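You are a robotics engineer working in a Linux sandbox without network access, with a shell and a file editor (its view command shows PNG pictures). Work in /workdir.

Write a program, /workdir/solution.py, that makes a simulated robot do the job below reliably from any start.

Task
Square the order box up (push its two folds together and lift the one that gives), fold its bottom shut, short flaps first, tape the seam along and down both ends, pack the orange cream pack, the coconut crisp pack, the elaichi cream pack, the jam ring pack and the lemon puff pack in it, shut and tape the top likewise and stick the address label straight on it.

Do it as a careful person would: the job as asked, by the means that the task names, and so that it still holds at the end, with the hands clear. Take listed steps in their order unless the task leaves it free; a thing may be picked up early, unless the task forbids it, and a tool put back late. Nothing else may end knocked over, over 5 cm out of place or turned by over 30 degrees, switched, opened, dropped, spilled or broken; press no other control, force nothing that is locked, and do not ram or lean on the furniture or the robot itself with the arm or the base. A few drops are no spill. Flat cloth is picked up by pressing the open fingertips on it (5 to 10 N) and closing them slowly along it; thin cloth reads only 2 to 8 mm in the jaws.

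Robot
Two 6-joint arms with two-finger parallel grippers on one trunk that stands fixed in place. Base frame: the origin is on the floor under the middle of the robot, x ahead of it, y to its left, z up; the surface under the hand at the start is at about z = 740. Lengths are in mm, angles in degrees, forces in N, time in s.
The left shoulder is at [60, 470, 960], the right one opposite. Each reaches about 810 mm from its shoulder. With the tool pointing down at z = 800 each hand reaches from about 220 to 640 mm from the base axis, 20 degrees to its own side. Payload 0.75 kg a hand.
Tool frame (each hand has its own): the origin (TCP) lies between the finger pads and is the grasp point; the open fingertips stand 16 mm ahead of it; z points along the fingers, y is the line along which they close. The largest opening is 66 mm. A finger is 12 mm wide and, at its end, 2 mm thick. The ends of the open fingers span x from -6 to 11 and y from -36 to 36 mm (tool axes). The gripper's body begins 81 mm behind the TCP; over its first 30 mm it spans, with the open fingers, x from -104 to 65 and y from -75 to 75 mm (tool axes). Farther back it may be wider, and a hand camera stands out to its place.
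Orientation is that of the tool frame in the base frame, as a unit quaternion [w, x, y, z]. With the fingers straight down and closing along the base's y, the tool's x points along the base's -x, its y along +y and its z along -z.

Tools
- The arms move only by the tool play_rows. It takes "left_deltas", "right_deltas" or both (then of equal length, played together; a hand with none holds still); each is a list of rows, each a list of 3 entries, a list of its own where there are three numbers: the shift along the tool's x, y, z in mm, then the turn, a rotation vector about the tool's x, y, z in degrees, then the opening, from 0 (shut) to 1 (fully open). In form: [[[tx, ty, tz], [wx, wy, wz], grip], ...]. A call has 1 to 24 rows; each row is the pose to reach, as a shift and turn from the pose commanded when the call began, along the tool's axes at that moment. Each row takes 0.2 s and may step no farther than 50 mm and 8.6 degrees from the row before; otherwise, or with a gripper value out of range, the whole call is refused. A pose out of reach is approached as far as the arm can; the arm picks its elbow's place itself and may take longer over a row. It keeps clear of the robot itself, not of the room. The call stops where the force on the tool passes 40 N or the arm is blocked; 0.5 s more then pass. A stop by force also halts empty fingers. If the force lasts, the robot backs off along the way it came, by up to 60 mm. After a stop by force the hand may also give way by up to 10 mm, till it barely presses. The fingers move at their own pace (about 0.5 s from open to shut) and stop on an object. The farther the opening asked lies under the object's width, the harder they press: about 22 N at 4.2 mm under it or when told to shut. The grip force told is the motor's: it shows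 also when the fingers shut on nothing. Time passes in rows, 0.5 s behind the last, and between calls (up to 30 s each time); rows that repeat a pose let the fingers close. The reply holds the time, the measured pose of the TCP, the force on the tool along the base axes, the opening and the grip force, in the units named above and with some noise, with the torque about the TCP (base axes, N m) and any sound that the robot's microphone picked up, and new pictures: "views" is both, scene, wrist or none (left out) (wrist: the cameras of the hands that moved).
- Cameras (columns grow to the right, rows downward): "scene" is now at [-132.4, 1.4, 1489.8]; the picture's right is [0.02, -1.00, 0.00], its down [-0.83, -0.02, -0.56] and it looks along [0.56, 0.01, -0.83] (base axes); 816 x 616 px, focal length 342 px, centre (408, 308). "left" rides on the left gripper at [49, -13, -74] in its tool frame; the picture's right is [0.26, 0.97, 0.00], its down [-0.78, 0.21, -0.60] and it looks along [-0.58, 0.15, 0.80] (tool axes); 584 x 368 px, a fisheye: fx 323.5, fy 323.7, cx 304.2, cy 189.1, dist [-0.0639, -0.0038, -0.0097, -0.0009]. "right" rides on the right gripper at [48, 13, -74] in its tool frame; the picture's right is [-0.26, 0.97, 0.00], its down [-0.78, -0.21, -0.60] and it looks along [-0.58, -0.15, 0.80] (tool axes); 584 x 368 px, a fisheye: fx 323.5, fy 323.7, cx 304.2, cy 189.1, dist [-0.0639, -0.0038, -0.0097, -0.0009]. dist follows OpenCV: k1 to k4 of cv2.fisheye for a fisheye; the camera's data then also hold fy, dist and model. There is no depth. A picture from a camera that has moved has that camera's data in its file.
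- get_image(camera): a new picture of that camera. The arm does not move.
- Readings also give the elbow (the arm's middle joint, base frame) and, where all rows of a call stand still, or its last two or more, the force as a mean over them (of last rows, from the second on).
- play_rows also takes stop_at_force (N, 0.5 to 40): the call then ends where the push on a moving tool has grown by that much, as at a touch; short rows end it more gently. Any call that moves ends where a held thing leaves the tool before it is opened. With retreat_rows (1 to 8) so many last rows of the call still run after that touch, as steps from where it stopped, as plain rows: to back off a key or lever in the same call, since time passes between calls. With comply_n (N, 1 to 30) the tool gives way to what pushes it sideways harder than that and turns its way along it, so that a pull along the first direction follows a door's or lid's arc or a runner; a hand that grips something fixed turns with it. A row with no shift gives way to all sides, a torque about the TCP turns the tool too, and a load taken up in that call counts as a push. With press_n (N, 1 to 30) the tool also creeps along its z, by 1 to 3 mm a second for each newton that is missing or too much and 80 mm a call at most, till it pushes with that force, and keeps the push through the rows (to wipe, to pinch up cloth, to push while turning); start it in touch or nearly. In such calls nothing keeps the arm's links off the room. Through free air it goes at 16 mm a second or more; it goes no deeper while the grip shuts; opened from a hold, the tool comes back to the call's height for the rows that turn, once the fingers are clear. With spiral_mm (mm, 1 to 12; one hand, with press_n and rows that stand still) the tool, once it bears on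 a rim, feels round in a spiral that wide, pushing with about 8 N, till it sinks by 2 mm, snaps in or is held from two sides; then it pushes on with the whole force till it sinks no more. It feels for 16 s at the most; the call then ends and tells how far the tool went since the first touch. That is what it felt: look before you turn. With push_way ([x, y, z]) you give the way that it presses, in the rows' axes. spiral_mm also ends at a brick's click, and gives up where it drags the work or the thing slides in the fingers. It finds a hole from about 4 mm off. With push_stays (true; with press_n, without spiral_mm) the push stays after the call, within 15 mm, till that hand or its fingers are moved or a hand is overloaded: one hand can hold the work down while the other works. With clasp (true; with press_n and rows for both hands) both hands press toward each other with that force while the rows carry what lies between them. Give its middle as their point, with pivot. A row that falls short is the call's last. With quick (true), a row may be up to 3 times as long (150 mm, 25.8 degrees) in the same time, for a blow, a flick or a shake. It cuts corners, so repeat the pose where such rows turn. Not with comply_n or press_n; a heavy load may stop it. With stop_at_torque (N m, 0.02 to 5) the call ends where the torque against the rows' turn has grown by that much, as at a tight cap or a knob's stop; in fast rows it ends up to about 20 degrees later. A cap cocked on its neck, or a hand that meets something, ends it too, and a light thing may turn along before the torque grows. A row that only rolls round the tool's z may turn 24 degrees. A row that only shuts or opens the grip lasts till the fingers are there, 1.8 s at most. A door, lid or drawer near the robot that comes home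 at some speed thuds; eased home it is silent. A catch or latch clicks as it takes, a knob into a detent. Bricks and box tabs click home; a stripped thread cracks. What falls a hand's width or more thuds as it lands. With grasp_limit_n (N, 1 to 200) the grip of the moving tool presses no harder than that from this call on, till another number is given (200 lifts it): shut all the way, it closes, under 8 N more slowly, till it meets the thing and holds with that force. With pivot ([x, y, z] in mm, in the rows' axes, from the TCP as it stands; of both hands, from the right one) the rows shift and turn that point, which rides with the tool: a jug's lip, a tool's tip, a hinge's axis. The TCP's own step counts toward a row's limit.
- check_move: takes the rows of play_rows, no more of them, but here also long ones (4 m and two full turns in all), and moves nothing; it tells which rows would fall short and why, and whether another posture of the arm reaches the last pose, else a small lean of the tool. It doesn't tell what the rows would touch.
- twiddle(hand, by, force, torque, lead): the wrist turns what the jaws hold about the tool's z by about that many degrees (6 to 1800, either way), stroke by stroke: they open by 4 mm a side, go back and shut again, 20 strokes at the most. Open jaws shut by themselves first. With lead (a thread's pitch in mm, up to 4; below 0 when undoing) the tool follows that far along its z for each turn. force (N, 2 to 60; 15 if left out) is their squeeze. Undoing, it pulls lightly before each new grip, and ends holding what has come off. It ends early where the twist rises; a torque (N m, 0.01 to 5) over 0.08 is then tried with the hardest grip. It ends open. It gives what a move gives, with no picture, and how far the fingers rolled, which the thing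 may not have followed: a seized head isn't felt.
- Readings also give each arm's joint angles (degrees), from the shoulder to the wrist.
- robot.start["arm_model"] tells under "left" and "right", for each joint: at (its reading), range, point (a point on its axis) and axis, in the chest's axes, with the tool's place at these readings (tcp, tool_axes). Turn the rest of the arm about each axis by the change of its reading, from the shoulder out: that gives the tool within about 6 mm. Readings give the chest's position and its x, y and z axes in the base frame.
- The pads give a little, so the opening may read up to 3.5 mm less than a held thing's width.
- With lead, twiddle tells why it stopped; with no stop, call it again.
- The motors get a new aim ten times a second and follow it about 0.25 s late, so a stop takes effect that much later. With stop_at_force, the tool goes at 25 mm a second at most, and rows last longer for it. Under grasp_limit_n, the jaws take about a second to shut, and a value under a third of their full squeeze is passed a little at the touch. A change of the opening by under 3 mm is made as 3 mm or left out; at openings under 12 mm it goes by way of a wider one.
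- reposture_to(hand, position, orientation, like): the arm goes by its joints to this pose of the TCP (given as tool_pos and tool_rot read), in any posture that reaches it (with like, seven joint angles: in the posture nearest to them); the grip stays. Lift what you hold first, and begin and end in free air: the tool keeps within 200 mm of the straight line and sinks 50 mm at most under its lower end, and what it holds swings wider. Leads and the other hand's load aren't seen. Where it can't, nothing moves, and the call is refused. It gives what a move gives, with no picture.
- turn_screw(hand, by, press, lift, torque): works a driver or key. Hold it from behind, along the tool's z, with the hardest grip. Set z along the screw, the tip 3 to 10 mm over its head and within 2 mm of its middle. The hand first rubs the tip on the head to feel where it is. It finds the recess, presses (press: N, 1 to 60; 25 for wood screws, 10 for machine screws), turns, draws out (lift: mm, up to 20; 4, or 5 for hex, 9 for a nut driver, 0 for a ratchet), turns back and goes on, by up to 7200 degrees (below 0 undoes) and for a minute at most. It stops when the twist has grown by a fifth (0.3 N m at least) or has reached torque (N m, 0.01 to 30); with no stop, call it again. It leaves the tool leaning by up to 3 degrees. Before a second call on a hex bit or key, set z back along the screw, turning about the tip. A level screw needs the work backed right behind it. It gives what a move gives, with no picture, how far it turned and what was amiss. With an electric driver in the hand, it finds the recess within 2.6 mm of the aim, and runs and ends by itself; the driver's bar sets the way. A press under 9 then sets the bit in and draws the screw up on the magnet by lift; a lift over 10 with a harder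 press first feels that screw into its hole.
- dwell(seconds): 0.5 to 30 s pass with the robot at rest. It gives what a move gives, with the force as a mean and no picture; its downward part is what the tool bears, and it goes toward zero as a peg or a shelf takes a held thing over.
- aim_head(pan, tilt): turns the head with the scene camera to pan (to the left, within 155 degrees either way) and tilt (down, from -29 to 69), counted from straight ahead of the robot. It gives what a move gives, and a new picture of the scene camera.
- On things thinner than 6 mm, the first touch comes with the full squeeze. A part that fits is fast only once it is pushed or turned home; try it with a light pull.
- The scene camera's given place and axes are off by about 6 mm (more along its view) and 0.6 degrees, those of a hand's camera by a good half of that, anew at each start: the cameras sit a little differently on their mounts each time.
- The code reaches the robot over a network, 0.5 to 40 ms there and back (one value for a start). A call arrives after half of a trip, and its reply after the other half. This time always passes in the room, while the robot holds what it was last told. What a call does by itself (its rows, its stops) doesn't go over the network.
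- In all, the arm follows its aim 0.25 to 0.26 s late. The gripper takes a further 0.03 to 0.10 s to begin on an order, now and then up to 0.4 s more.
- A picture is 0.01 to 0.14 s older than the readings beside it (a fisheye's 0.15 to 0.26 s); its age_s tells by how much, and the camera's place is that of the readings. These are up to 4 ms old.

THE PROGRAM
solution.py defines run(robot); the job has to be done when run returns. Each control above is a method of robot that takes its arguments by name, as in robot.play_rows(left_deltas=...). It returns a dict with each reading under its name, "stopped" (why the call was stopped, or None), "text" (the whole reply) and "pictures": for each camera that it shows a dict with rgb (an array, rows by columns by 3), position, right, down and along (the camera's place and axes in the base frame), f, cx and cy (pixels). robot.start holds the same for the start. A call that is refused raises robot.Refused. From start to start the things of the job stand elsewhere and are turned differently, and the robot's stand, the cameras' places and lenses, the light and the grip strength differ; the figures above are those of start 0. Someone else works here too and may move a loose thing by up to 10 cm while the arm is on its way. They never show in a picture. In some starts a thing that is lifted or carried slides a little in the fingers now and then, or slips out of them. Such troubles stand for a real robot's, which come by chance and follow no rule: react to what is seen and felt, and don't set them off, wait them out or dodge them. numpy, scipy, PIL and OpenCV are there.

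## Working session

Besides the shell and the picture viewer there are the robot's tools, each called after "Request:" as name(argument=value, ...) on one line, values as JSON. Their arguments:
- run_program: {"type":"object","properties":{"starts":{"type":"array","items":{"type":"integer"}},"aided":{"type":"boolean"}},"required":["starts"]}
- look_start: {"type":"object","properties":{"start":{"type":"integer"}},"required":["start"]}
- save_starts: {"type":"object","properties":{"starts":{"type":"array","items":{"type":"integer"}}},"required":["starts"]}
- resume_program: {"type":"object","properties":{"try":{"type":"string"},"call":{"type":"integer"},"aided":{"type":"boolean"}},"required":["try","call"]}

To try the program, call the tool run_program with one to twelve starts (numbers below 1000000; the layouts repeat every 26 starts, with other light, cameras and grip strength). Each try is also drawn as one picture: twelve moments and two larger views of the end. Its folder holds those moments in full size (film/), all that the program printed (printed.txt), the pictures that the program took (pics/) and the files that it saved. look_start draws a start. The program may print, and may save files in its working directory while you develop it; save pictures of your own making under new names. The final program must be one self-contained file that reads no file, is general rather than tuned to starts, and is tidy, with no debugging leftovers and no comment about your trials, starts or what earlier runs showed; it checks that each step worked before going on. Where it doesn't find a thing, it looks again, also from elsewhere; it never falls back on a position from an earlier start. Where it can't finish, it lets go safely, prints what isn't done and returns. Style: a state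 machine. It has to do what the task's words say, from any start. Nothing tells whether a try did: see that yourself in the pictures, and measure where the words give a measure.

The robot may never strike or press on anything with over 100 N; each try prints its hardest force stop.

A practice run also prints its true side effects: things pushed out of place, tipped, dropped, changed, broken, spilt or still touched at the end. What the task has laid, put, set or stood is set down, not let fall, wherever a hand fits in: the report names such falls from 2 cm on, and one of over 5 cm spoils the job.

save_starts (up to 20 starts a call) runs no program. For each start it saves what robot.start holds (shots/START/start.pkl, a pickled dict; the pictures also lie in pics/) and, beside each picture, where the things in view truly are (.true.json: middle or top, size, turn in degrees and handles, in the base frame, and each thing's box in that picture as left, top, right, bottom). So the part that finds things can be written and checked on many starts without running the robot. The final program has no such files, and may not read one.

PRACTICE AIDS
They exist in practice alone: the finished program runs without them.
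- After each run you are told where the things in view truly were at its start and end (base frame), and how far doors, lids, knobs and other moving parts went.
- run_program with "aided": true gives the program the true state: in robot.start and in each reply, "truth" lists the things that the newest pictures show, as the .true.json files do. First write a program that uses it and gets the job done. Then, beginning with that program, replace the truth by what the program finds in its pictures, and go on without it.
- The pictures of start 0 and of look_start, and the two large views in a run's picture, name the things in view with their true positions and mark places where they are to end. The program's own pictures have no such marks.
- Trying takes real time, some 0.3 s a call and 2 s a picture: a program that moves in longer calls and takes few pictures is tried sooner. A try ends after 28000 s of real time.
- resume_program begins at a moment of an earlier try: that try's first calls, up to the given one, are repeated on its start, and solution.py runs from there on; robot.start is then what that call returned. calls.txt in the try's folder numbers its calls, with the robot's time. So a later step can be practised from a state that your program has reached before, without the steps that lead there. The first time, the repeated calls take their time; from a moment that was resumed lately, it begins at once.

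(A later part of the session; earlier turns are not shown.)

```bash
cd /workdir && cat src/f_things.py; cat tap.py; cat tmp/droptest.py; cat mk.sh
```

```text
# --------------------------------------------------- seeing the other things

WOOD = vec(150, 119, 85)
# Hue from and to, saturation from and to, and brightness from and to, once the wood looks like WOOD.
COLOURS = {'red': (-20, 9, 0.5, 1, 35, 999), 'tape': (18, 40, 0.58, 1, 45, 999), 'orange': (4, 34, 0.68, 1, 70, 999),
           'yellow': (43, 85, 0.5, 1, 45, 999), 'green': (95, 140, 0.35, 1, 60, 999), 'tray': (140, 175, 0.3, 1, 25, 130),
           'white': (-180, 180, 0, 0.22, 135, 999), 'steel': (-180, 180, 0, 0.25, 0, 999), 'robot': (-180, 180, 0, 0.35, 0, 85)}
PACKS = {'orange cream pack': 'orange', 'coconut crisp pack': 'white', 'elaichi cream pack': 'green',
         'jam ring pack': 'red', 'lemon puff pack': 'yellow'}


def circle(radius, count=16):
    angles = np.arange(count) * 360 / count
    return radius * np.column_stack([cosd(angles), sind(angles), 0 * angles])


def cylinder(centre, radius, low, high):
    return np.vstack([circle(radius) + (*centre, z) for z in (low, high)])


# Shapes are lists of a colour and the corners of a convex part. The gun's x runs from its handle to its roll.
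PACK_SHAPE = np.vstack([cylinder((0, 0), 23, -52, 52)[:, ::-1], lattice((-67, 67), (-23, 23), [0])])
LABEL_SHAPE = [('white', lattice((-57, 57), (-38, 38), [0]))]
HANDLE, ROLL, ROLLER = vec(-93, -17.5, 2), vec(34, 7.5, 0), vec(141.5, -50.5, 0)
GUN_SHAPE = [('tape', cylinder(ROLL[:2], 55, -22, 26)), ('red', cylinder(ROLL[:2], 37, 26, 27)),
             ('red', lattice((-153, -33), (-28, -7), (-16, 20)))]
HELD_GUN_SHAPE = [('tape', np.vstack([cylinder(ROLLER[:2], 12, -22, 26), cylinder((27, -46), 1, -22, 26)])),
                  GUN_SHAPE[0], GUN_SHAPE[2]]
PLATE = vec((-40, -34, -28), (-40, 22, -28), (66, 23, -28), (144, -48, -28), (136, -57, -28))
WHOLE_GUN_SHAPE = [*GUN_SHAPE, HELD_GUN_SHAPE[0], ('red', cylinder(ROLL[:2], 37, -23, -22)),
                   ('steel', np.vstack([PLATE, cylinder(ROLL[:2], 10, -29, -28)]))]
GUN_POINTS = np.vstack([points for _, points in WHOLE_GUN_SHAPE])
GUN_RESTS = ((0, 0), (7, 90), (-3, 180), (-21, 270), (49, 270))  # the pitches and rolls at which it comes to rest
GUN_SIZE = vec(310, 125, 60)
GUN_LEVEL, PACK_LEVEL = TABLE + 28, TABLE + 24


@dataclass(frozen=True)
class Place:
    p: np.ndarray
    yaw: float

    @property
    def axes(self):
        return turn(Z * self.yaw)


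def white_balance(views):
    """The gains that give the table's wood its usual colour in one camera's pictures."""
    spots, logs = lattice(range(280, 900, 8), range(-550, 600, 8), [TABLE]), []
    for view in views:
        pixels = np.rint(view.pixel(spots)).astype(int)
        ahead = (spots - view.p) @ view.R[:, 2] > 0.6 * np.linalg.norm(spots - view.p, axis=1)
        columns, rows = pixels[ahead & (pixels >= 0).all(1) & (pixels < view.rgb.shape[1::-1]).all(1)].T
        logs.append(np.log(view.rgb[rows, columns] + 1.0))
    red, green, blue = np.vstack(logs).T
    wood = (red - blue > 0.25) & (np.abs(red - green - 0.27) < 0.23) & (np.abs(red - 4.65) < 0.85)
    if wood.sum() < 200:
        raise Trouble('a camera does not show the table')
    return WOOD / np.exp(np.median(red[wood]) - vec(0, np.median((red - green)[wood]), np.median((red - blue)[wood])))


def coloured(view, colour):
    """1 where a picture has this colour and 0 elsewhere."""
    hsv = cv2.cvtColor(cv2.GaussianBlur((view.rgb * view.gains).astype(np.float32), (0, 0), 0.6), cv2.COLOR_RGB2HSV)
    hsv[..., 0] = wrap(hsv[..., 0])
    limits = np.reshape(COLOURS[colour], (3, 2))
    return ((hsv >= limits[:, 0]) & (hsv <= limits[:, 1])).all(2).astype(np.float32)


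def without(view, box):
    """A picture with the box blacked out."""
    view, outline = copy(view), np.rint(view.pixel(box.panels.reshape(-1, 3))).astype(np.int32)
    view.rgb = cv2.fillConvexPoly(view.rgb.copy(), cv2.convexHull(outline), (0, 0, 0))
    return view


def sample(view, image, points):
    """A picture's values at a grid of points of the room."""
    pixels = view.pixel(points).astype(np.float32)
    return cv2.remap(image, pixels[..., 0], pixels[..., 1], cv2.INTER_LINEAR)


def level_grid(low, high, z, pitch):
    xs, ys = np.meshgrid(np.arange(low[0], high[0], pitch), np.arange(low[1], high[1], pitch), indexing='ij')
    return np.dstack([xs, ys, np.full(xs.shape, float(z))])


def best_bar(grid, mask, length, width, yaws=range(0, 180, 6)):
    """Where on a level grid a bar of this size holds most of a mask, with little of it round about."""
    pitch = grid[1, 0, 0] - grid[0, 0, 0]
    offsets = level_grid(*np.outer((-1, 1), (1, 1)) * (pitch * (int(length * 0.75 / pitch) + 5)) + [[0], [1]], 0, pitch)
    found = []
    for yaw in yaws:
        over = (np.abs(offsets @ turn(Z * yaw))[..., :2] - (length / 2, width / 2)).max(2)
        inside, ring = over < 0, (over > 3) & (over < 18)
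        response = cv2.filter2D(mask, -1, inside / inside.sum() - ring / ring.sum(), borderType=cv2.BORDER_CONSTANT)
        found.append((response.max(), yaw, response.argmax()))
    share, yaw, index = max(found)
    return Place(grid.reshape(-1, 3)[index], yaw), share


class Silhouette:
    """Rates how well a coloured shape covers its colours in a picture; the robot may hide parts of it."""

    def __init__(self, view, shape, p, R, miss=1.0, margin=45):
        self.view, self.shape = view, shape
        pixels = view.pixel(p + np.vstack([points for _, points in shape]) @ R.T)
        size = np.linalg.norm(p - view.p) / view.focal[0]
        self.corner, self.zoom = pixels.min(0) - margin / size, size * np.sqrt(65 / margin)
        self.size = np.clip((np.ptp(pixels, axis=0) + 2 * margin / size) * self.zoom, 8, 600).astype(int)
        self.crop = np.column_stack([np.eye(2), -self.corner]) * self.zoom
        seen = 1 - coloured(view, 'robot')
        gains = [(coloured(view, colour) * (1 + miss) - miss) * seen for colour, _ in shape]
        self.gains = [cv2.warpAffine(gain, self.crop, self.size.tolist()) for gain in gains]

    def cover(self, p, R):
        """The summed agreement and the area of the shape at this pose."""
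        parts = np.zeros(self.size[::-1], np.uint8)
        placed = [p + points @ R.T for _, points in self.shape]
        for i in np.argsort([-np.linalg.norm(points.mean(0) - self.view.p) for points in placed]).tolist():
            pixels = (self.view.pixel(placed[i]) - self.corner) * self.zoom
            cv2.fillConvexPoly(parts, cv2.convexHull(np.rint(pixels * 16).astype(np.int32)), i + 1, cv2.LINE_8, 4)
        return sum(gain[parts == i + 1].sum() for i, gain in enumerate(self.gains)), max(1, np.count_nonzero(parts))

    def fit(self, pose, steps, *others):
        """The parameters of pose() that fit this and other pictures best, sought from zero on, and the share that agrees."""
        def cover(values):
            return np.sum([each.cover(*pose(values)) for each in (self, *others)], axis=0)

        best, scale = np.zeros(len(steps)), 1.0
        score, area = cover(best)
        moves = np.array([move for move in np.ndindex((3,) * len(steps)) if 0 < np.count_nonzero(np.subtract(move, 1)) < 3])
        for _ in range(60):
            tries = best + (moves - 1) * steps * scale
            covers = np.array([cover(values) for values in tries])
            pick = covers[:, 0].argmax()
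            if covers[pick, 0] > score:
                best, (score, area) = tries[pick], covers[pick]
            elif scale < 0.1:
                break
            else:
                scale /= 2
        return best, score / area


def fit_place(view, shape, place, miss=1.0):
    """Refines where a level thing lies; also gives the share of it that has the right colours."""
    found, share = Silhouette(view, shape, place.p, place.axes, miss).fit(
        lambda v: (place.p + place.axes @ (v[0], v[1], 0), turn(Z * (place.yaw + v[2]))), vec(6, 6, 4))
    return Place(place.p + place.axes @ (found[0], found[1], 0), place.yaw + found[2]), share


def find_label(view, low=(520, -330), high=(850, 0)):
    """The label on its feeder, or None."""
    grid = level_grid(low, high, LABEL_LEVEL, 2.0)
    place, share = best_bar(grid, sample(view, coloured(view, 'white'), grid), 114, 76, range(-45, 45, 5))
    return fit_place(view, LABEL_SHAPE, place, 0.3)[0] if share > 0.4 else None


def find_gun(view, low=(200, -720), high=(900, 300)):
    """The tape gun lying on the table with its roll up, or None."""
    grid = level_grid(low, high, GUN_LEVEL + 26, 3.0)
    radius = np.linalg.norm(level_grid((-57, -57), (58, 58), 0, 3.0), axis=2)
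    core, rim = (cv2.filter2D(sample(view, coloured(view, colour), grid), -1, spot / spot.sum())
                 for colour, spot in (('red', radius < 35), ('tape', np.abs(radius - 47) < 8)))
    if (core * rim).max() < 0.15:
        return None
    roll, red = grid.reshape(-1, 3)[(core * rim).argmax()] - Z * 26, coloured(view, 'red')
    handles = [roll + (lattice(range(-150, -35, 5), (-24, -17, -10), [0]) - ROLL) @ turn(Z * yaw).T
               for yaw in range(-180, 180, 3)]
    yaw = 3 * cv2.blur(sample(view, red, np.array(handles)).mean(1), (1, 5)).argmax() - 180
    place, share = fit_place(view, GUN_SHAPE, Place(roll - turn(Z * yaw) @ ROLL, yaw))
    return place if share > 0.3 else None


def fallen_gun(x, y, yaw, pitch, roll):
    """The position and axes of a gun that touches the table with its lowest point and has its roll over x, y."""
    R = turn(Z * yaw) @ turn(Y * pitch) @ turn(X * roll)
    return np.append((x, y) - (R @ ROLL)[:2], TABLE - (GUN_POINTS @ R[2]).min()), R


def find_roll(view, box):
    """Roughly where the roll of a fallen gun is, by its tape with the red handle near it, and the picture; or None."""
    view, grid = without(view, box), level_grid((200, -700), (900, 200), GUN_LEVEL + 15, 6.0)
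    tape, red = (cv2.blur(sample(view, coloured(view, colour), grid), (size, size)) for colour, size in (('tape', 13), ('red', 55)))
    rating = tape * np.minimum(red / 0.005, 1)
    return (grid.reshape(-1, 3)[rating.argmax()], view) if rating.max() > 0.2 else None


def fit_fallen_gun(views, spot):
    """The position and axes of a gun that lies on a face or an edge, or leans on something, with its tape at a spot."""
    def seed(anchor, *angles):
        p, R = fallen_gun(0, 0, *angles)
        anchor = p + R @ anchor
        return vec(*(views[0].on_level(views[0].pixel(spot), anchor[2]) - anchor)[:2], *angles)

    def agreement(values):
        return sum(each.cover(*fallen_gun(*values))[0] for each in (first, *others))

    def fit(pitch, roll, leaning):
        seeds = (seed(anchor, yaw, pitch, roll) for yaw in range(0, 360, 12) for anchor in (ROLL, (ROLL + ROLLER) / 2))
        values, steps = max(seeds, key=agreement), vec(8, 8, 8, 8 * leaning, 12 * leaning)
        values = values + first.fit(lambda change: fallen_gun(*(values + change)), steps, *others)[0]
        return agreement(values) * (0.88 if leaning else 1) * (np.linalg.norm(values[:2] - spot[:2]) < 100), values

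    first, *others = (Silhouette(view, WHOLE_GUN_SHAPE, spot, np.eye(3), 0.3, 150) for view in views)
    fits = [fit(*angles, False) for angles in GUN_RESTS] + [fit(35, roll, True) for roll in range(0, 360, 90)]
    return fallen_gun(*max(fits, key=lambda found: found[0])[1])


def find_roller(view, pose):
    """The slant and the sideways shift with which pose() puts the roller's black end face on a dark spot; else zeros."""
    face = ROLLER + 27 * Z + np.vstack([circle(3, 8), circle(8, 8)])
    tries = lattice(np.arange(-9, 9.1, 0.4), range(-36, 37, 3), [0])[:, :2]
    poses, red = [pose(*values) for values in tries], np.log(view.rgb[..., 0].astype(np.float32) + 8)
    inner, middle, outer = (sample(view, red, np.array([p + (face + Z * side) @ R.T for p, R in poses])).mean(1)
                            for side in (-8, 0, 8))
    contrast = np.minimum(inner, outer) - middle - ((tries / (30, 100)) ** 2).sum(1)
    return tries[contrast.argmax()] * (contrast.max() > 0.2)


def find_pack(view, name, low, high, level=PACK_LEVEL, keep_off=()):
    """A pack lying on this level outside the given blocks, or None."""
    grid = level_grid(low, high, level, 3.0)
    mask = sample(view, coloured(view, PACKS[name]), grid)
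    for block in keep_off:
        mask[block.distance(grid) < 20] = 0
    place, share = best_bar(grid, mask, 135, 52)
    return fit_place(view, [(PACKS[name], PACK_SHAPE)], place, 0.1)[0] if share > 0.2 else None


def taped(view, spots, across):
    """For each spot of a seam, whether there is tape on both its sides; hidden spots count as taped."""
    bright, warm, _ = chroma(view)
    grid = spots[:, None] + np.outer((-48, -42, 42, 48, -9, -6, 6, 9), across)
    bright, warm, hidden = (sample(view, image, grid) for image in (bright, warm, coloured(view, 'robot')))
    card = hidden[:, :4] < 0.1
    if not card.any():
        return np.ones(len(spots), bool)
    tape = (warm - np.median(warm[:, :4][card]) > 0.25) | (bright - np.median(bright[:, :4][card]) > 0.3)
    return (tape | (cv2.dilate(hidden, np.ones((3, 3))) > 0.1))[:, 4:].reshape(-1, 2, 2).any(2).all(1)
"""development tap around the robot: log, pictures, truth, snapshots"""
import os,sys,pickle,builtins,time
os.environ.setdefault('OMP_NUM_THREADS','1')
from lib import *
np.set_printoptions(precision=1,suppress=True,linewidth=220)
_out=[None]
def say(*a):
    builtins.print(*a,file=_out[0] or sys.stdout,flush=True)
class Tap:
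    def __init__(s,robot,n=0):
        _out[0]=open('out.txt','w'); s.robot=robot; s.Refused=robot.Refused; s.start=robot.start; s.n=n; s.truth={}; s.now={}; s.log=open('log.pkl','wb'); s.take('start',{},robot.start)
    def take(s,name,k,r):
        if r.get('truth'): s.now={t['name'].replace('order box ',''):t for t in r['truth']}; s.truth.update(s.now)
        for c,d in (r.get('pictures') or {}).items():
            os.makedirs('p',exist_ok=True); cv2.imwrite(f'p/{s.n:03d}_{c}.png',d['rgb'][...,::-1])
        s.reply=r; s.t=r.get('time',getattr(s,'t',0) if 't' in s.__dict__ else 0)
        rr={a:b for a,b in r.items() if a not in('pictures','text')}; rr['pictures']={c:{a:b for a,b in d.items() if a!='rgb'} for c,d in (r.get('pictures') or {}).items()}
        pickle.dump(dict(n=s.n,name=name,k=k,r=rr),s.log); s.log.flush()
    def __getattr__(s,name):
        def f(**k):
            try: r=getattr(s.robot,name)(**k)
            except s.Refused as e: say('REFUSED',name,e,I(k.get('like',[]))); raise
            s.n+=1; s.take(name,k,r); return r
        return f
def readlog(run):
    f=open(f'/workdir/runs/{run}/log.pkl','rb'); L=[]
    while True:
        try: L.append(pickle.load(f))
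        except EOFError: return L
SHOWQ=[False]
def I(v): return '('+' '.join(str(int(round(x))) for x in v)+')'
def armstr(a):
    p,R=a.pose; return f'{a.name[0].upper()}{I(p)} lag{I(a.lag)} push{I(a.felt)} F{I(a.force)} o{a.opening:.0f}'+(f' q{I(a.q)}' if SHOWQ[0] else '')
def extra(r):
    return {k:v for k,v in r.items() if k not in('text','pictures','truth','time','stopped','taken','arm_model') and not k.startswith(('left_','right_','chest','head')) and 'joints allow' not in k and 'stops so' not in k} or ''
< truncated lines 280-321 >
...0].right.holds=='gun' else tbox(JOB[0])) if JOB[0] and s.robot.now else '')
    def _swing(s,arm,q,*a,**k):
        try: swing(s,arm,q,*a,**k)
        finally: note(s.robot.n,where(),'swing',arm.name[0].upper()+I(arm.pose[0]),'q'+I(arm.q),(s.robot.reply['stopped'] or '')[:90],extra(s.robot.reply))
    def _look(s,arm=None):
        v=look(s,arm); v.n=s.robot.n; d={k:x for k,x in v.__dict__.items() if k not in('rgb','arm')}; d['name']=arm.name if arm else 'scene'; d['truth']=s.robot.now
        os.makedirs('p',exist_ok=True)
        if JOB[0]: d['box']=JOB[0].box
        pickle.dump(d,open(f'p/{v.n:03d}_{d["name"]}.pkl','wb')); note(v.n,where(),'look',d['name'])
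        return v
    Body._play,Body.swing,Body.look=_play,_swing,_look
    lib.print=lambda *a:(say('  !!',JOB[0].body.robot.n,*a),builtins.print(*a))
    def after(name,text):
        f=getattr(Job,name)
        @functools.wraps(f)
        def g(s,*a,**k):
            r=f(s,*a,**k); say('   ',s.body.robot.n,name,text(s,r,*a)); return r
        setattr(Job,name,g)
    fp=lib.fit_place
    def fit_place(view,shape,place,*a):
        r=fp(view,shape,place,*a)
        if JOB[0] and getattr(view,'arm',None) and not DRY[0]: say('     ',JOB[0].body.robot.n,'fit',shape[0][0],I(r[0].p),f'{r[0].yaw:.0f} share {r[1]:.2f} off',I((r[0].p-place.p)@place.axes))
        return r
    lib.fit_place=fit_place
    after('see_box',lambda s,r,*a:f'{bs(s.box)} c{s.edges.clarity(s.box):.2f} T{tbox(s)}' if not DRY[0] else '')
    after('see_flaps',lambda s,r,*a:f'{bs(s.box)} T{tbox(s)}')
    after('see_shear',lambda s,r,*a:f'{bs(s.box)}')
    after('see_gun',lambda s,r:f'{I(s.gun.p)} {s.gun.yaw:.1f} T{tthing(s,"gun")}')
    after('see_pack',lambda s,r,n:f'{n} {I(r.p)} {r.yaw:.1f} T{tthing(s,n)}')
    after('see_gun_in_hand',lambda s,r:f'seat{s.gun_seat} T{tseat(s)} {I((s.right.pose[0]+s.right.pose[1]@s.right.contact-s.box.lid)@turn(Z*s.box.yaw))} {troller(s)}')
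    after('gun_sag',lambda s,r,*a:f'{r:.0f} T{tseat(s)}')
    after('see_roller',lambda s,r:f'seat{s.gun_seat} T{tseat(s)} {I((s.right.pose[0]+s.right.pose[1]@s.right.contact-s.box.lid)@turn(Z*s.box.yaw))} {troller(s)}')
    after('roll_tape',lambda s,r,*a:f'{I(a[-1])} {r} rips {s.body.heard.count("rip")} {s.body.heard.count("snap")*"SNAP"} {armstr(s.right)} {troller(s)}')
    for name in Job.STATES if hasattr(Job,'STATES') else [n for n,f in vars(Job).items() if callable(f) and f.__code__.co_firstlineno>=Job.survey.__code__.co_firstlineno and f.__code__.co_argcount==1 and ('return self.' in __import__('inspect').getsource(f) or n=='return_gun') and not n.startswith('see_')]:
        def make(f,name):
            @functools.wraps(f)
            def g(s):
                key=(name,len(s.to_do)); s.tries[key]-=1; save_job(s,name); s.tries[key]+=1
                say(f'== {s.body.robot.n} {name} try{s.attempt} t={s.body.robot.t:.0f} real={time.time()-T0:.0f}',tbox(s) if s.body.robot.now else '')
                if UNTIL[0] and UNTIL[0](s,name): raise Halt
                try: return f(s)
                except Trouble as e:
                    import traceback
                    say('  !! at','/'.join(f'{t.name}:{t.lineno}' for t in traceback.extract_tb(e.__traceback__) if t.filename.endswith('lib.py')))
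                    MAXTROUBLE[0]-=1
                    if MAXTROUBLE[0]<0: say('  !!',s.body.robot.n,e); raise Halt
                    raise
            return g
        setattr(Job,name,make(getattr(Job,name),name)); STATES.append(name)
DRY=[False]; T0=time.time()
_wrap()
def dev(robot,run=None,n=0,until=None,troubles=99,state=None,before=None):
    """runs the job, from a snapshot if one is named"""
    if run:
        job,name=pickle.load(open(f'/workdir/runs/{run}/snap/{n}.pkl','rb')); job.body.robot=Tap(robot,n)
    else: job,name=Job(Tap(robot)),None
    if not hasattr(job,'bare'): job.bare=[up_first_end, onto_seam, along_seam, down_last_end]
    JOB[0]=job; MAXTROUBLE[0]=troubles
    UNTIL[0]=(lambda s,name:name==until) if isinstance(until,str) else until
    name=state or name
    try:
        if before: before(job)
        job.run(name and getattr(job,name))
    except Halt:
        say('HALT',job.body.robot.n)
        if not DRY[0]: job.body.look()
    except Exception:
        import traceback; say(traceback.format_exc()[-1500:])
    say('END',job.body.robot.n,f't={job.body.robot.t:.0f} real={time.time()-T0:.0f}')
    return job
def loadview(f):
    f=f[:-4] if f[-4]=='.' else f
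    v=View.__new__(View); v.__dict__.update(pickle.load(open(f+'.pkl','rb'))); v.rgb=cv2.imread(f+'.png')[...,::-1].copy(); v.arm=None; return v
def angles(b):
    T=b.robot.now
    say('   ANG',' '.join(f"{''.join(w[0] for w in n.split())}={t['now']:.3g}" for n,t in sorted(T.items()) if 'now' in t),'| box',*[T.get('order box',{}).get(k) for k in('centre','yaw','tilt')])
def tell(b,*names):
    for n,t in b.robot.now.items():
        if any(k in n for k in names): say('   T',n,{k:v for k,v in t.items() if k not in('name','box','moves','shut_open')})
def save(f,im): cv2.imwrite(f,np.ascontiguousarray(im[...,::-1]))
def tip(p,R,g=None,f=None): return (p-TIP*R[:,2],R,g,f)
def lookpose(arm,target,direction,dist,up=Z):
    s=-arm.side; cam=vec(48.5,13*s,-74); al=unit([-0.58,-0.15*s,0.8]); dn=unit([-0.78,-0.21*s,-0.6])
    R=frame(direction,up)@frame(al,dn).T
    return np.array(target)-unit(direction)*dist-R@cam,R
def best(arm,p,R):
    qs=[q for q in postures(arm.shoulder,p,R) if joint_room(q)>4]
    if not qs: raise Trouble(f'no posture {p}')
    return max(qs,key=lambda q:q[4])
def ortho(v,o,ex,ey,xr,yr,s=2.0,grid=20):
    xs=np.arange(xr[0],xr[1],1/s); ys=np.arange(yr[0],yr[1],1/s)
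    u=v.pixel(o+xs[None,:,None]*ex+ys[:,None,None]*ey).astype(np.float32); im=cv2.remap(v.rgb,u[...,0],u[...,1],cv2.INTER_CUBIC)
    if grid:
        gx=range(int(np.ceil(xr[0]/grid))*grid,int(xr[1]),grid); gy=range(int(np.ceil(yr[0]/grid))*grid,int(yr[1]),grid)
        for x in gx:
            for y in gy: cv2.circle(im,(int((x-xr[0])*s),int((y-yr[0])*s)),1,(0,255,255),-1)
            if x%(2*grid)==0: cv2.putText(im,str(x),(int((x-xr[0])*s)-8,10),0,0.35,(0,255,255),1)
        for y in gy:
            if y%(2*grid)==0: cv2.putText(im,str(y),(0,int((y-yr[0])*s)+4),0,0.35,(0,255,255),1)
    return im
FRONT=[1]
def true_box(b,T=None):
    """centre and axes (length, width, height) of the squared box from the truth"""
    T=T or b.robot.now; P=[];Q=[]
    S={'front':vec(0,-1,0),'back':vec(0,1,0),'left':vec(1,0,0),'right':vec(-1,0,0)}
    for n,t in T.items():
        w=n.split(); c=t.get('centre') or t.get('middle')
        if n=='order box': w=['front','wall']
        if w[0] not in S or c is None: continue
        s=S[w[0]]; long=s[1]!=0; p=s*(92 if long else 132)
        if w[-1]=='flap':
            a=t['now']; u=Z*(1 if w[1]=='top' else -1); p=s*(90 if long else 130)+u*(53 if long else 49)+46*(u*cosd(a)-s*sind(a))+2*(s*cosd(a)+u*sind(a))
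        P.append(p); Q.append(c)
        if n=='order box' and len([m for m in T if 'wall' in m or 'flap' in m])<4 and abs(c[2]-795)<20 and t['tilt']<5:
            u=turn(Z*t['yaw'])[:,0]*FRONT[0]; P+=[p+X*100,p-X*100,p+Z*50]; Q+=[np.array(c)+u*100,np.array(c)-u*100,np.array(c)+Z*50]
    P=np.array(P); Q=np.array(Q,float); u,_,vt=np.linalg.svd((Q-Q.mean(0)).T@(P-P.mean(0))); R=u@np.diag([1,1,np.linalg.det(u@vt)])@vt
    p=Q.mean(0)-R@P.mean(0); return p,R,np.abs(P@R.T+p-Q).max()
def boxstr(b):
    T=b.robot.now
    try: p,R,e=true_box(b); s=f'box{I(p)} l{heading(R[:,0]):.0f}/{np.degrees(np.arcsin(R[2,0])):.0f} w/{np.degrees(np.arcsin(R[2,1])):.0f} h/{np.degrees(np.arcsin(R[2,2])):.0f} e{e:.0f}'
    except Exception as x: s='box?'
    return s+' '+' '.join(f"{''.join(w[0] for w in n.split())}={t['now']:.0f}" for n,t in sorted(T.items()) if 'now' in t and (abs(t['now'])>1.5) and n!='back wall')
def show(b,t='',*arms): say(b.robot.n,t,*[armstr(a) for a in arms],boxstr(b))
def truth_box(T,old=None):
    """Box record from a truth dict"""
    T={n.replace('order box ',''):t for n,t in T.items()}; N=('front','left','back','right')
    sh=[T[k]['now'] if k!='back wall' else 180-T[k]['now'] for k in('left wall','right wall','back wall') if k in T]
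    fl={e:tuple(T.get(f'{n} {e} flap',{}).get('now',getattr(old,e)[i] if old else 0) for i,n in enumerate(N)) for e in('bottom','top')}
    sh=sh[0] if sh else (old.shear if old else 90); best=None
    for roll in(0,90,180,270):
        m=Box(0,0,0,roll,sh,**fl); P=[];Q=[]
        for i,n in enumerate(N):
            for k,j in((f'{n} wall' if i else 'order box',i),(f'{n} bottom flap',4+2*i),(f'{n} top flap',5+2*i)):
                if k in T: P.append(m.panels[j].mean(0)); Q.append(T[k].get('centre') or T[k]['middle'])
        if len(P)<2: return None,99
        P=np.array(P); Q=np.array(Q,float); a=(P-P.mean(0))[:,:2]@[1,1j]; c=(Q-Q.mean(0))[:,:2]@[1,1j]; yaw=np.degrees(np.angle((c*a.conj()).sum()))
        R=turn(Z*yaw); t=Q.mean(0)-R@P.mean(0); e=np.abs(P@R.T+t*(1,1,0)-Q).max()
        if best is None or e<best[1]: best=(replace(m,x=t[0],y=t[1],yaw=yaw),e)
    return best
def bs(b): return f'[{b.x:.1f} {b.y:.1f} yaw{b.yaw:.1f} r{b.roll} s{b.shear:.0f} b{I(b.bottom)} t{I(b.top)}]' if b else 'None'
def draw_box(v,box,s=3,col=(0,255,255)):
    u=v.pixel(box.panels.reshape(-1,3)); a=np.maximum(u.min(0).astype(int)-15,0); c=u.max(0).astype(int)+15
    im=cv2.resize(v.rgb[a[1]:c[1],a[0]:c[0]],None,fx=s,fy=s,interpolation=cv2.INTER_CUBIC)
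    for p in (v.pixel(box.edges(v.p).mean(1))-a+.5)*s-.5: cv2.circle(im,tuple(np.rint(p).astype(int).tolist()),1,col,-1)
    return im
def sheet(ims,cols,h,f='/workdir/tmp/m.png',names=None):
    ims=[cv2.resize(i,(int(i.shape[1]*h/i.shape[0]),h),interpolation=cv2.INTER_AREA) for i in ims]; w=max(i.shape[1] for i in ims); out=np.zeros((h*((len(ims)-1)//cols+1),w*cols,3),np.uint8)
    for k,i in enumerate(ims):
        out[k//cols*h:k//cols*h+h,k%cols*w:k%cols*w+i.shape[1]]=i
        if names: cv2.putText(out,str(names[k]),(k%cols*w+2,k//cols*h+12),0,.45,(255,255,0),1)
    save(f,out)
def view010(s):
    L=readlog(f'010_start{s}'); e=[e for e in L if e['n']==2][0]['r']; d=dict(e['pictures']['scene']); d['rgb']=cv2.imread(f'/workdir/runs/010_start{s}/p/002_scene.png')[...,::-1].copy()
    v=View(d); v.truth={t['name']:t for t in e['truth']}; return v
def view010(s):
    d=pickle.load(open(f'/workdir/runs/010_start{s}/p/002_scene.pkl','rb')); d['rgb']=cv2.imread(f'/workdir/runs/010_start{s}/p/002_scene.png')[...,::-1].copy()
    v=View(d); v.arm=None; v.truth={t['name']:t for t in pickle.load(open(f'/workdir/runs/010_start{s}/log.pkl','rb'))[-1]['r']['truth']}; return v
def tgun(job):
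    for n,t in job.body.robot.now.items():
        if 'gun' in n: return f"T{I(t['centre'])} h{I(t['handles'][0])} yaw{heading(np.subtract(t['centre'],t['handles'][0])):.0f} tilt{t.get('tilt')}"
    return 'T?'
def _wrap2():
    import lib
    ff=lib.fit_fallen_gun; lib._ff=ff
    def g(views,spot):
        p,R=ff(views,spot)
        if JOB[0]: say('   ',JOB[0].body.robot.n,'fallen gun',I(p),'h',I(p+R@HANDLE),f'yaw{heading(R[:,0]):.0f} tilt{np.degrees(np.arccos(R[2,2])):.0f}',tgun(JOB[0]))
        return p,R
    gp=Job.come_to_gun
    def gp2(s,*a):
        h=gp(s,*a); say('    pinch',I(h.spot),h.side,h.slant,h.tilt,I(s.right.goal_q)); return h
    Job.come_to_gun=gp2
    lib.fit_fallen_gun=g
    fg=lib.find_gun
    def h(view,*a):
        r=fg(view,*a); say('   ',JOB[0].body.robot.n,'find_gun',r and f'{I(r.p)} {r.yaw:.0f}',tgun(JOB[0])) if JOB[0] and not DRY[0] else 0; return r
    lib.find_gun=h
    pb=Job.pack_in_box
    def k(s,name,*a):
        r=pb(s,name,*a); say('   ',s.body.robot.n,'pack_in_box',name,r and f'{I(r.p)} {r.yaw:.0f}','T'+tthing(s,name)); return r
    Job.pack_in_box=k
    bs_=Job.see_pack_closely
    def m(s,what,*a):
        r=bs_(s,what,*a); say('   ',s.body.robot.n,'closely',what,I(r.p),f'{r.yaw:.0f}','T'+tthing(s,what)); return r
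    Job.see_pack_closely=m
_wrap2()
def inject(robot,chance,limit=1):
    """dev only: lets the held thing fall now and then. chance: {(holds, name in stack): probability a call}"""
    import traceback
    rnd=np.random.default_rng(int(os.getcwd().split('/')[-1].replace('_start',''))); left={k:limit for k in chance}
    swing,play=Body.swing,Body._play
    def due(arm):
        K=[t.name for t in traceback.extract_stack()]
        for k,p in chance.items():
            if arm.holds==k[0] and k[1] in K and left[k] and arm.opening>(12 if k[0]=='gun' else 39) and rnd.uniform()<p: left[k]-=1; return True
    def drop(s,arm):
        g=arm.grip; rows=[[[0,0,0],[0,0,0],v] for v in (min(1,(arm.opening+6)/66),)*3+(g,)*4]
        s.call('play_rows',**{arm.name+'_deltas':rows}); say('  !! DROP',s.robot.n,arm.holds,I(arm.pose[0]),where()); raise Trouble('dropped on purpose')
    def _swing(s,arm,q,*a,**k):
        if due(arm): swing(s,arm,arm.goal_q+(q-arm.goal_q)*rnd.uniform(.1,1)); drop(s,arm)
        swing(s,arm,q,*a,**k)
    def _play(s,plans):
        arm=next(iter(plans))
        if len(plans)==1 and arm.holds=='pack' and due(arm): play(s,{arm:plans[arm][:1+rnd.integers(len(plans[arm]))]}); drop(s,arm)
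        play(s,plans)
    Body.swing,Body._play=_swing,_play
    return rnd,left
import sys; sys.path.insert(0,"/workdir")
from tap import *
import tap
def run(robot):
    job=dev(robot,until='square_up'); UNTIL[0]=None
    rnd,left=inject(robot,{('gun','turn_gun'):0.0},99)
    job.expect(Box(*TAPE_SITE,BOTTOM_UP,bottom=SHUT)); body=job.body; arm=job.right
    drops=0
    for k in range(9):
        say('== cycle',k,body.robot.n)
        try:
            job.take_gun()
            if drops==4: job.put_gun(GUN_PARK); job.rest(arm); break
            drops+=1; job.gun_hangs=True
            st=[(vec(530, -450, 925), turn(Z * yaw) @ frame(-Z, Y)) for yaw in (GUN_PARK.yaw, job.box.yaw - 270)]
            for p,R in st: travel(body,arm,arm.solve(p,R,vec(0,0,90,0,90,0)))
            q=arm.solve(*job.roller(-165,50,-15)[:2],vec(0,0,90,0,90,0)); q=find_way(body,arm,q)[0]; f=rnd.uniform(.3,1); start=arm.goal_q
            for part in (f/2,f): body.swing(arm,start+(q-start)*part)
            body.grip(arm,.5); body.grip(arm,0); say('  !! DROP',body.robot.n,f'{f:.2f}',I(arm.pose[0])); raise Trouble('dropped')
        except Trouble as e:
            import traceback
            say('  !!',body.robot.n,e,'/'.join(f'{t.name}:{t.lineno}' for t in traceback.extract_tb(e.__traceback__) if t.filename.endswith('lib.py'))); job.withdraw()
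        except Exception:
            import traceback; say(traceback.format_exc()[-1200:]); break
    say('END',body.robot.n)
#!/bin/bash
# mk.sh "args of dev()" -> writes the dev solution.py
./build.sh; printf 'import sys; sys.path.insert(0,"/workdir")\nfrom tap import *\n%b\ndef run(robot): dev(robot,%s)\n' "$2" "$1" > /workdir/solution.py
```

```bash
cd /workdir && cat solution.py; cat tmp/dryfetch.py; sed -n 36,82p tap.py | cut -c1-260
```

```text
import sys; sys.path.insert(0,"/workdir")
from tap import *
import tap
def run(robot):
    job=dev(robot,until='square_up'); UNTIL[0]=None; body=job.body; arm=job.right
    def truth():
        g=[t for n,t in body.robot.now.items() if 'gun' in n][0]; return np.array(g['centre']),turn(Z*g['yaw'])
    body.blocks.pop('gun'); body.grip(arm,0.3)
    peek(body,arm,GUN_PARK.p,-Z,300)
    for name,spot,ln,side,F,contact in (('top12',(34,7,28),12,1,10,HEEL),('top25',(34,7,28),25,1,10,HEEL),('top40',(34,7,28),40,1,10,HEEL),('toe12',(34,7,28),12,-1,10,TOE),('toe35',(34,7,28),35,-1,10,TOE),('top12b',(34,7,28),12,1,5,HEEL),('rim40',(92,20,12),40,1,3,HEEL)):
        try:
            c,A=truth(); pt=c+A@spot; R=frame(lean(-X,ln),Y*side)
            pose=lambda d,f=0,up=0:touch(pt-X*d+Z*up,R,contact,0.3,-Z*f-X*(min(f,5) if d else 0))
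            reach(body,arm,[pose(0,0,60),pose(0),pose(30)]); body.look(arm)
            body.go(arm,pose(0,0,12),pose(0),pose(0,F),step=10,wait=1); c0=truth()[0]; p0=arm.pose[0]; f0=arm.felt
            body.go(arm,pose(1,F),pose(30,F),step=6,wait=2)
            say(name,'x-axis',I(R[:,0]*10),'hand',I(arm.pose[0]-p0),'gun',I(truth()[0]-c0),'felt',I(f0),I(arm.felt),tgun(job))
            body.lift_off(arm,Z*50)
        except Trouble as e: say(name,e)
import sys; N=int(sys.argv[1]); SEED=int(sys.argv[2]); sys.argv=['x','1']
s=open('/workdir/dry2.py').read(); exec(s[:s.index('f=Fake(); job=dev')].replace("w=22 if 'take_gun' in K","w=22 if 'fetch_gun' in K or 'take_gun' in K"))
g["centre"]=[450,-330,769]
f=Fake(); job=dev(f,until='square_up'); UNTIL[0]=None; body=job.body; arm=job.right
job.expect(Box(*TAPE_SITE,BOTTOM_UP,bottom=SHUT)); job.hold_seam(); lib.without=lambda v,b:v
rnd=np.random.default_rng(SEED); import time
for k in range(N):
    while True:
        lying,roll=((0,0),(7,90),(-3,180),(-21,270),(0,0),(-3,180))[rnd.integers(6)]
        vals=vec(rnd.uniform(430,760),rnd.uniform(-560,-270),rnd.uniform(-180,180),lying,roll); p,R=fallen_gun(*vals); P=p+GUN_POINTS@R.T
        if min(body.blocks[b].distance(P).min() for b in('box','feeder'))>0: break
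    lib.find_roll=lambda v,box:(p+R@ROLL,v); lib.fit_fallen_gun=lambda v,s:(p,R); f.low={}; n=body.robot.n; t=time.time()
    try: job.fetch_gun(); r='ok'
    except Trouble as e: r=f"{e} "+'/'.join(f'{t.name}:{t.lineno}' for t in traceback.extract_tb(e.__traceback__) if t.filename.endswith('lib.py')); job.withdraw()
    o=[l for l in open('out.txt').read().splitlines() if 'pinch' in l][-1:]
    print(I(vals),r,body.robot.n-n,f'{time.time()-t:.0f}s',*o if 'reach' not in r[:40] else '',*[f'{k[0]}={v[0]}' for k,v in f.low.items() if v[0]<dict(hands=15,table=0,stand=15,pitch=-6,room=4,torque=-104,torqueL=-100,feeder=0,leaflet=15)[k[0]]])
VERB=[True]
_calls=[None]
def note(*a):
    if _calls[0] is None: _calls[0]=open('calls.log','w')
    builtins.print(*a,file=_calls[0],flush=True)
def where():
    import traceback
    return '/'.join(f'{t.name}:{t.lineno}' for t in traceback.extract_stack() if t.filename.endswith('lib.py') and t.name not in('run','move','go','both','_play','call','travel','reach','swing','<listcomp>','grip'))[-70:]
JOB=[None]
def tbox(job):
    try:
        b,e=truth_box(job.body.robot.now,job.box); return (bs(b) if b else '')+(f' e{e:.0f}' if 5<e<99 else '')+(f" tilt{job.body.robot.now['order box']['tilt']:.0f}" if 'order box' in job.body.robot.now and b and b.roll==90 else '')
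    except Exception as x: return 'box?'
def tthing(job,key):
    for n,t in job.body.robot.now.items():
        if key in n and 'tray' not in n and 'feeder' not in n: return f"{I(t.get('centre') or t.get('middle') or t.get('top'))} yaw{t.get('yaw',0):.1f} tilt{t.get('tilt',0):.0f}"
    return '?'
def troller(job):
    """the true roller in the true box's frame (along, across, over the lid)"""
    try:
        T=job.body.robot.now; g=[t for n,t in T.items() if 'gun' in n][0]; b=truth_box(T,job.box)[0]; c=np.array(g['centre']); h=np.array(g['handles'][0])
        A=job.right.pose[1]@gun_in_hand(*job.gun_seat)[1]; want=unit(h-c); have=A@unit(vec(-93,-17.5,0)); A=turn(np.degrees(np.cross(have,want)))@A
        return 'TR'+I((c+A@ROLLER-b.lid)@turn(Z*b.yaw))+f' box({b.x:.0f} {b.y:.0f} {b.yaw:.0f})'
    except Exception as x: return 'TR?'
def tseat(job):
    try:
        g=[t for n,t in job.body.robot.now.items() if 'gun' in n][0]; c=np.array(g['centre']); h=np.array(g['handles'][0]); p,R=job.right.pose; A=R@gun_in_hand(35,0,0,0)[1]
        for _ in range(3): A=turn(np.degrees(np.cross(A@unit(vec(-93,-17.5,0)),unit(h-c))))@A
        u=(R.T@A)[:,0]; return I([np.degrees(np.arctan2(u[2],-u[0])),*(A.T@(c-p)-GUN_GRASP)])+f'tw{np.degrees(np.arcsin(u[1])):.0f}'
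    except Exception: return '?'
def save_job(job,state):
    t=job.body.robot; e=job.__dict__.pop('edges',None); job.body.robot=None; os.makedirs('snap',exist_ok=True)
    pickle.dump((job,state),open(f'snap/{t.n}.pkl','wb')); job.body.robot=t; job.edges=e
class Halt(BaseException): pass
UNTIL=[None]; MAXTROUBLE=[99]
STATES=[]
def _wrap():
    import lib,functools
    play,swing,look=Body._play,Body.swing,Body.look
    def _play(s,plans):
        try: play(s,plans)
        finally: note(s.robot.n,where(),' | '.join(armstr(a) for a in plans),(s.robot.reply['stopped'] or '')[:90],extra(s.robot.reply),(troller(JOB[0]) if JOB[0].right.holds=='gun' else tbox(JOB[0])) if JOB[0] and s.robot.now else '')
    def _swing(s,arm,q,*a,**k):
        try: swing(s,arm,q,*a,**k)
        finally: note(s.robot.n,where(),'swing',arm.name[0].upper()+I(arm.pose[0]),'q'+I(arm.q),(s.robot.reply['stopped'] or '')[:90],extra(s.robot.reply))
    def _look(s,arm=None):
        v=look(s,arm); v.n=s.robot.n; d={k:x for k,x in v.__dict__.items() if k not in('rgb','arm')}; d['name']=arm.name if arm else 'scene'; d['truth']=s.robot.now
```

```bash
cd /workdir && cat src/e_box.py; cat runs/092_start6/out.txt | tail -40
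```

```text
# ------------------------------------------------------------ seeing the box

UPRIGHT, LYING, BOTTOM_UP = 0, 90, 180
OPEN, SHUT = (0, 0, 0, 0), (90, 90, 90, 90)
FLAP = 91.0


@dataclass(frozen=True)
class Box:
    """The order box. Its axes are its length, front to back, and bottom to top.

    Walls and flaps are listed as front, left, back, right; a flap is open at 0 and shut at 90 degrees."""
    x: float
    y: float
    yaw: float
    roll: float = LYING
    shear: float = 90.0
    bottom: tuple = OPEN
    top: tuple = OPEN

    @cached_property
    def axes(self):
        return turn(Z * self.yaw) @ turn(X * self.roll)

    @cached_property
    def panels(self):
        """The four corners of each wall and each flap, with the box resting on the table."""
        side = vec(-cosd(self.shear), sind(self.shear), 0) * 180
        folds = [vec(-130, -90, 0), vec(130, -90, 0), vec(130, -90, 0) + side, vec(-130, -90, 0) + side]
        walls, flaps = [], []
        for i in range(4):
            out = np.cross(unit(folds[(i + 1) % 4] - folds[i]), Z)
            a, b = folds[i] + 2 * out, folds[(i + 1) % 4] + 2 * out
            half = Z * (49 if i % 2 else 53)
            walls.append([a - half, b - half, b + half, a + half])
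            for up, angle in ((-1, self.bottom[i]), (1, self.top[i])):
                reach = FLAP * (Z * up * cosd(angle) - out * sind(angle))
                flaps.append([a + up * half, a + up * half + reach, b + up * half + reach, b + up * half])
        corners = np.array(walls + flaps) @ self.axes.T
        return corners + vec(self.x, self.y, TABLE + 2 * (self.roll != BOTTOM_UP) - corners[..., 2].min())

    @property
    def centre(self):
        return self.panels[0].mean(0) + 92 * self.axes[:, 1]

    @property
    def level_axes(self):
        """The directions along and across the box on the table."""
        return turn(Z * self.yaw).T[:2]

    @property
    def end(self):
        """Which end is up."""
        return 'bottom' if self.roll == BOTTOM_UP else 'top'

    @property
    def lid(self):
        """The middle of the upper face."""
        return self.centre + Z * (180 * sind(self.shear) - 87 if self.roll == LYING else 55)

    @property
    def block(self):
        axes = turn(Z * self.yaw)
        corners = self.panels.reshape(-1, 3) @ axes
        return Block(axes @ (corners.min(0) + corners.max(0)) / 2, np.ptp(corners, axis=0) + 4, axes)

    @property
    def ajar(self):
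        """The box with its long flaps sprung back after they were shut."""
        return replace(self, **{self.end: (50, 88, 50, 88)})

    @property
    def site(self):
        return self.x, self.y, self.yaw

    def at(self, site, part=1.0):
        """The box after this part of the way to a site (x, y, yaw)."""
        return replace(self, x=self.x + (site[0] - self.x) * part, y=self.y + (site[1] - self.y) * part,
                       yaw=self.yaw + (site[2] - self.yaw) * part)

    def is_at(self, site, mm, degrees):
        return np.hypot(self.x - site[0], self.y - site[1]) < mm and abs(self.yaw - site[2]) < degrees

    def hides(self, eye, points):
        """Which points lie behind the card as seen from the eye."""
        origin = self.panels[:, 0]
        sides = self.panels[:, [1, 3]] - origin[:, None]
        sizes = np.linalg.norm(sides, axis=2)
        normal = np.cross(sides[:, 0], sides[:, 1]) / sizes.prod(1)[:, None]
        rays = points - eye
        depth = ((origin - eye) * normal).sum(1) / (rays @ normal.T + 1e-9)
        hits = np.einsum('npk,psk->nps', eye + depth[..., None] * rays[:, None] - origin, sides) / sizes
        behind = np.abs(np.einsum('npk,pk->np', points[:, None] - origin, normal)) > 3
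        return (behind & (depth < 1) & (depth > 0) & ((hits > 1) & (hits < sizes - 1)).all(2)).any(1)

    def edges(self, eye, pitch=10.0):
        """The ends of short pieces of the edges and creases that can be seen from the eye."""
        pieces = []
        for corners in self.panels:
            for a, b in zip(corners[:3], corners[1:]):
                marks = np.linspace(a, b, int(np.linalg.norm(b - a) / pitch) + 1)
                pieces.append(np.stack([marks[:-1], marks[1:]], 1))
        pieces = np.concatenate(pieces)
        return pieces[~self.hides(eye, pieces.mean(1))]

    def with_flap(self, end, i, angle):
        angles = list(getattr(self, end))
        angles[i] = angle
        return replace(self, **{end: tuple(angles)})


def chroma(view):
    """Log brightness, warmth (red over blue) and redness (red over green) of each pixel."""
    log = np.log(view.rgb.astype(np.float32) + 4)
    return log.mean(2), log[..., 0] - log[..., 2], log[..., 0] - log[..., 1]


class EdgeMap:
    """How clearly a picture shows an edge or a thin line, at each pixel and in each of 16 directions."""

    def __init__(self, view):
        self.view = view
        bright, warm, _ = chroma(view)
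        rows, columns = np.mgrid[-10:11, -10:11].astype(np.float32)
        fine = []
        for angle in np.arange(16) * 180 / 16:
            along, across = columns * cosd(angle) + rows * sind(angle), rows * cosd(angle) - columns * sind(angle)
            bell = np.exp(-along ** 2 / 32 - across ** 2 / 2.4)
            step, line = bell * across, bell * (across ** 2 - (bell * across ** 2).sum() / bell.sum())
            energy = np.sqrt(sum((weight * cv2.filter2D(channel, -1, kernel / np.abs(kernel).sum())) ** 2
                                 for channel, kernel, weight in ((bright, step, 1), (bright, line, 1.3), (warm, step, 2))))
            strength = energy / (energy + 0.04)
            fine.append(strength - cv2.GaussianBlur(strength, (0, 0), 4))
        self.fine = np.array(fine)
        self.wide = np.array([cv2.GaussianBlur(cv2.dilate(layer, np.ones((3, 3))), (0, 0), 1.2) for layer in fine])

    def outline(self, box, pitch=10.0):
        """A box's visible pieces of edge, and the pixels that each stands for; overlapping ones share them."""
        pieces = box.edges(self.view.p, pitch)
        ends = self.view.pixel(pieces)
        run, middle = ends[:, 1] - ends[:, 0], ends.mean(1)
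        length = np.linalg.norm(run, axis=1) + 1e-6
        way, apart = run / length[:, None], middle[None] - middle[:, None]
        along = np.abs((apart * way[:, None]).sum(2))
        across = apart[..., 0] * way[:, None, 1] - apart[..., 1] * way[:, None, 0]
        overlap = np.clip((length + length[:, None]) / 2 - along, 0, np.minimum(length, length[:, None]))
        shared = (overlap * np.exp(-across ** 2 / 8) * (way @ way.T) ** 16).sum(1)
        return pieces, length ** 2 / shared

    def strength(self, pieces, maps):
        ends = self.view.pixel(pieces)
        run, middle = ends[..., 1, :] - ends[..., 0, :], ends.mean(-2)
        layer = np.rint(np.arctan2(run[..., 1], run[..., 0]) * 16 / np.pi) % 16
        return map_coordinates(maps, [layer, middle[..., 1], middle[..., 0]], order=1)

    def rate(self, box):
        pieces, weights = self.outline(box)
        return (self.strength(pieces, self.fine) - 0.06) @ weights

    def clarity(self, box):
        pieces, weights = self.outline(box)
        return self.strength(pieces, self.fine) @ weights / weights.sum()

    def settle(self, box, reach=4.0):
        """Shifts and turns a box till its edges lie on those of the picture."""
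        (pieces, weights), middle = self.outline(box), vec(box.x, box.y, 0)
        steps, best = lattice(*[(-1, 0, 1)] * 3) * (1, 1, 0.4), np.zeros(3)
        while reach > 0.2:
            tries = best + steps * reach
            turns = Rotation.from_rotvec(tries[:, 2:] * Z, degrees=True).as_matrix()
            moved = np.einsum('tij,nej->tnei', turns, pieces - middle) + (middle + tries * (1, 1, 0))[:, None, None]
            pick = (self.strength(moved, self.fine) @ weights).argmax()
            best, reach = tries[pick], reach * (0.5 if pick == 13 else 0.95)
        return replace(box, x=box.x + best[0], y=box.y + best[1], yaw=box.yaw + best[2])

    def search(self, box, reach, swing):
        """The best place for a box of this shape within a reach (mm) and a swing (degrees) of where it is given."""
        shifts = lattice(*[np.arange(-reach, reach + 1, 8)] * 2, [0])
        found = []
        for yaw in box.yaw + np.arange(-swing, swing + 1, 3):
            pieces, weights = self.outline(replace(box, yaw=yaw), 30)
            scores = (self.strength(pieces + shifts[:, None, None], self.wide) - 0.1) @ weights
            found += [(scores[i], box.x + shifts[i, 0], box.y + shifts[i, 1], yaw) for i in scores.argsort()[-2:]]
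        return max((self.settle(replace(box, x=x, y=y, yaw=yaw)) for _, x, y, yaw in sorted(found)[-5:]), key=self.rate)

    def fit_flaps(self, box, end, which, angles=range(-12, 150, 3)):
        for i in which:
            box = max((box.with_flap(end, i, angle) for angle in angles), key=self.rate)
        return box

    def fit_shear(self, box, angles):
        return max((replace(box, shear=angle) for angle in angles), key=self.rate)
== 0 survey try0 t=0 real=0 [422.0 193.0 yaw91.6 r90 s2 b(0 0 0 0) t(0 0 0 0)] tilt0
    61 see_box [421.3 194.7 yaw91.8 r90 s2 b(0 0 0 0) t(0 0 0 0)] c0.21 T
    63 find_gun (419 -269 768) -24 T?
    63 see_gun (419 -269 768) -24.0 T?
    65 see_pack orange cream pack (324 430 764) 95.0 T(325 427 766) yaw-84.0 tilt0
    67 see_pack coconut crisp pack (391 443 764) 93.8 T(388 439 766) yaw-87.0 tilt0
    69 see_pack elaichi cream pack (453 445 764) 98.5 T(452 438 766) yaw-83.0 tilt0
    71 see_pack jam ring pack (517 458 764) 96.0 T(515 450 766) yaw-86.0 tilt0
    73 see_pack lemon puff pack (581 455 764) 96.0 T(580 450 766) yaw-84.0 tilt0
== 73 park_gun try0 t=77 real=48 
    75 find_gun (419 -269 768) -24 T?
      81 fit tape (419 -266 768) -25 share 0.37 off (-1 3 0)
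    109 find_gun (580 -469 768) 22 T?
    109 see_gun (580 -469 768) 22.5 T?
== 109 square_up try0 t=111 real=65 
HALT 109
END 111 t=113 real=66
top12 x-axis (-10 0 -2) hand (-35 1 -3) gun (-24 0 0) felt (-1 0 -9) (1 0 -11) T(554 -472 769) h(477 -528 769) yaw36 tilt0
top25 x-axis (-9 0 -4) hand (-33 0 -1) gun (-29 -1 0) felt (2 0 -12) (2 1 -15) T(525 -473 769) h(449 -529 769) yaw36 tilt0
top40 the right arm has no posture for [ 538. -452.  867.]
toe12 the right arm has no posture for [ 541. -452.  872.]
toe35 the right arm has no posture for [ 536. -452.  866.]
top12b x-axis (-10 0 -2) hand (-35 -1 -2) gun (-22 0 0) felt (-1 0 -4) (0 1 -5) T(503 -473 769) h(431 -535 769) yaw41 tilt0
rim40 the right arm has no posture for [ 559. -410.  851.]
```

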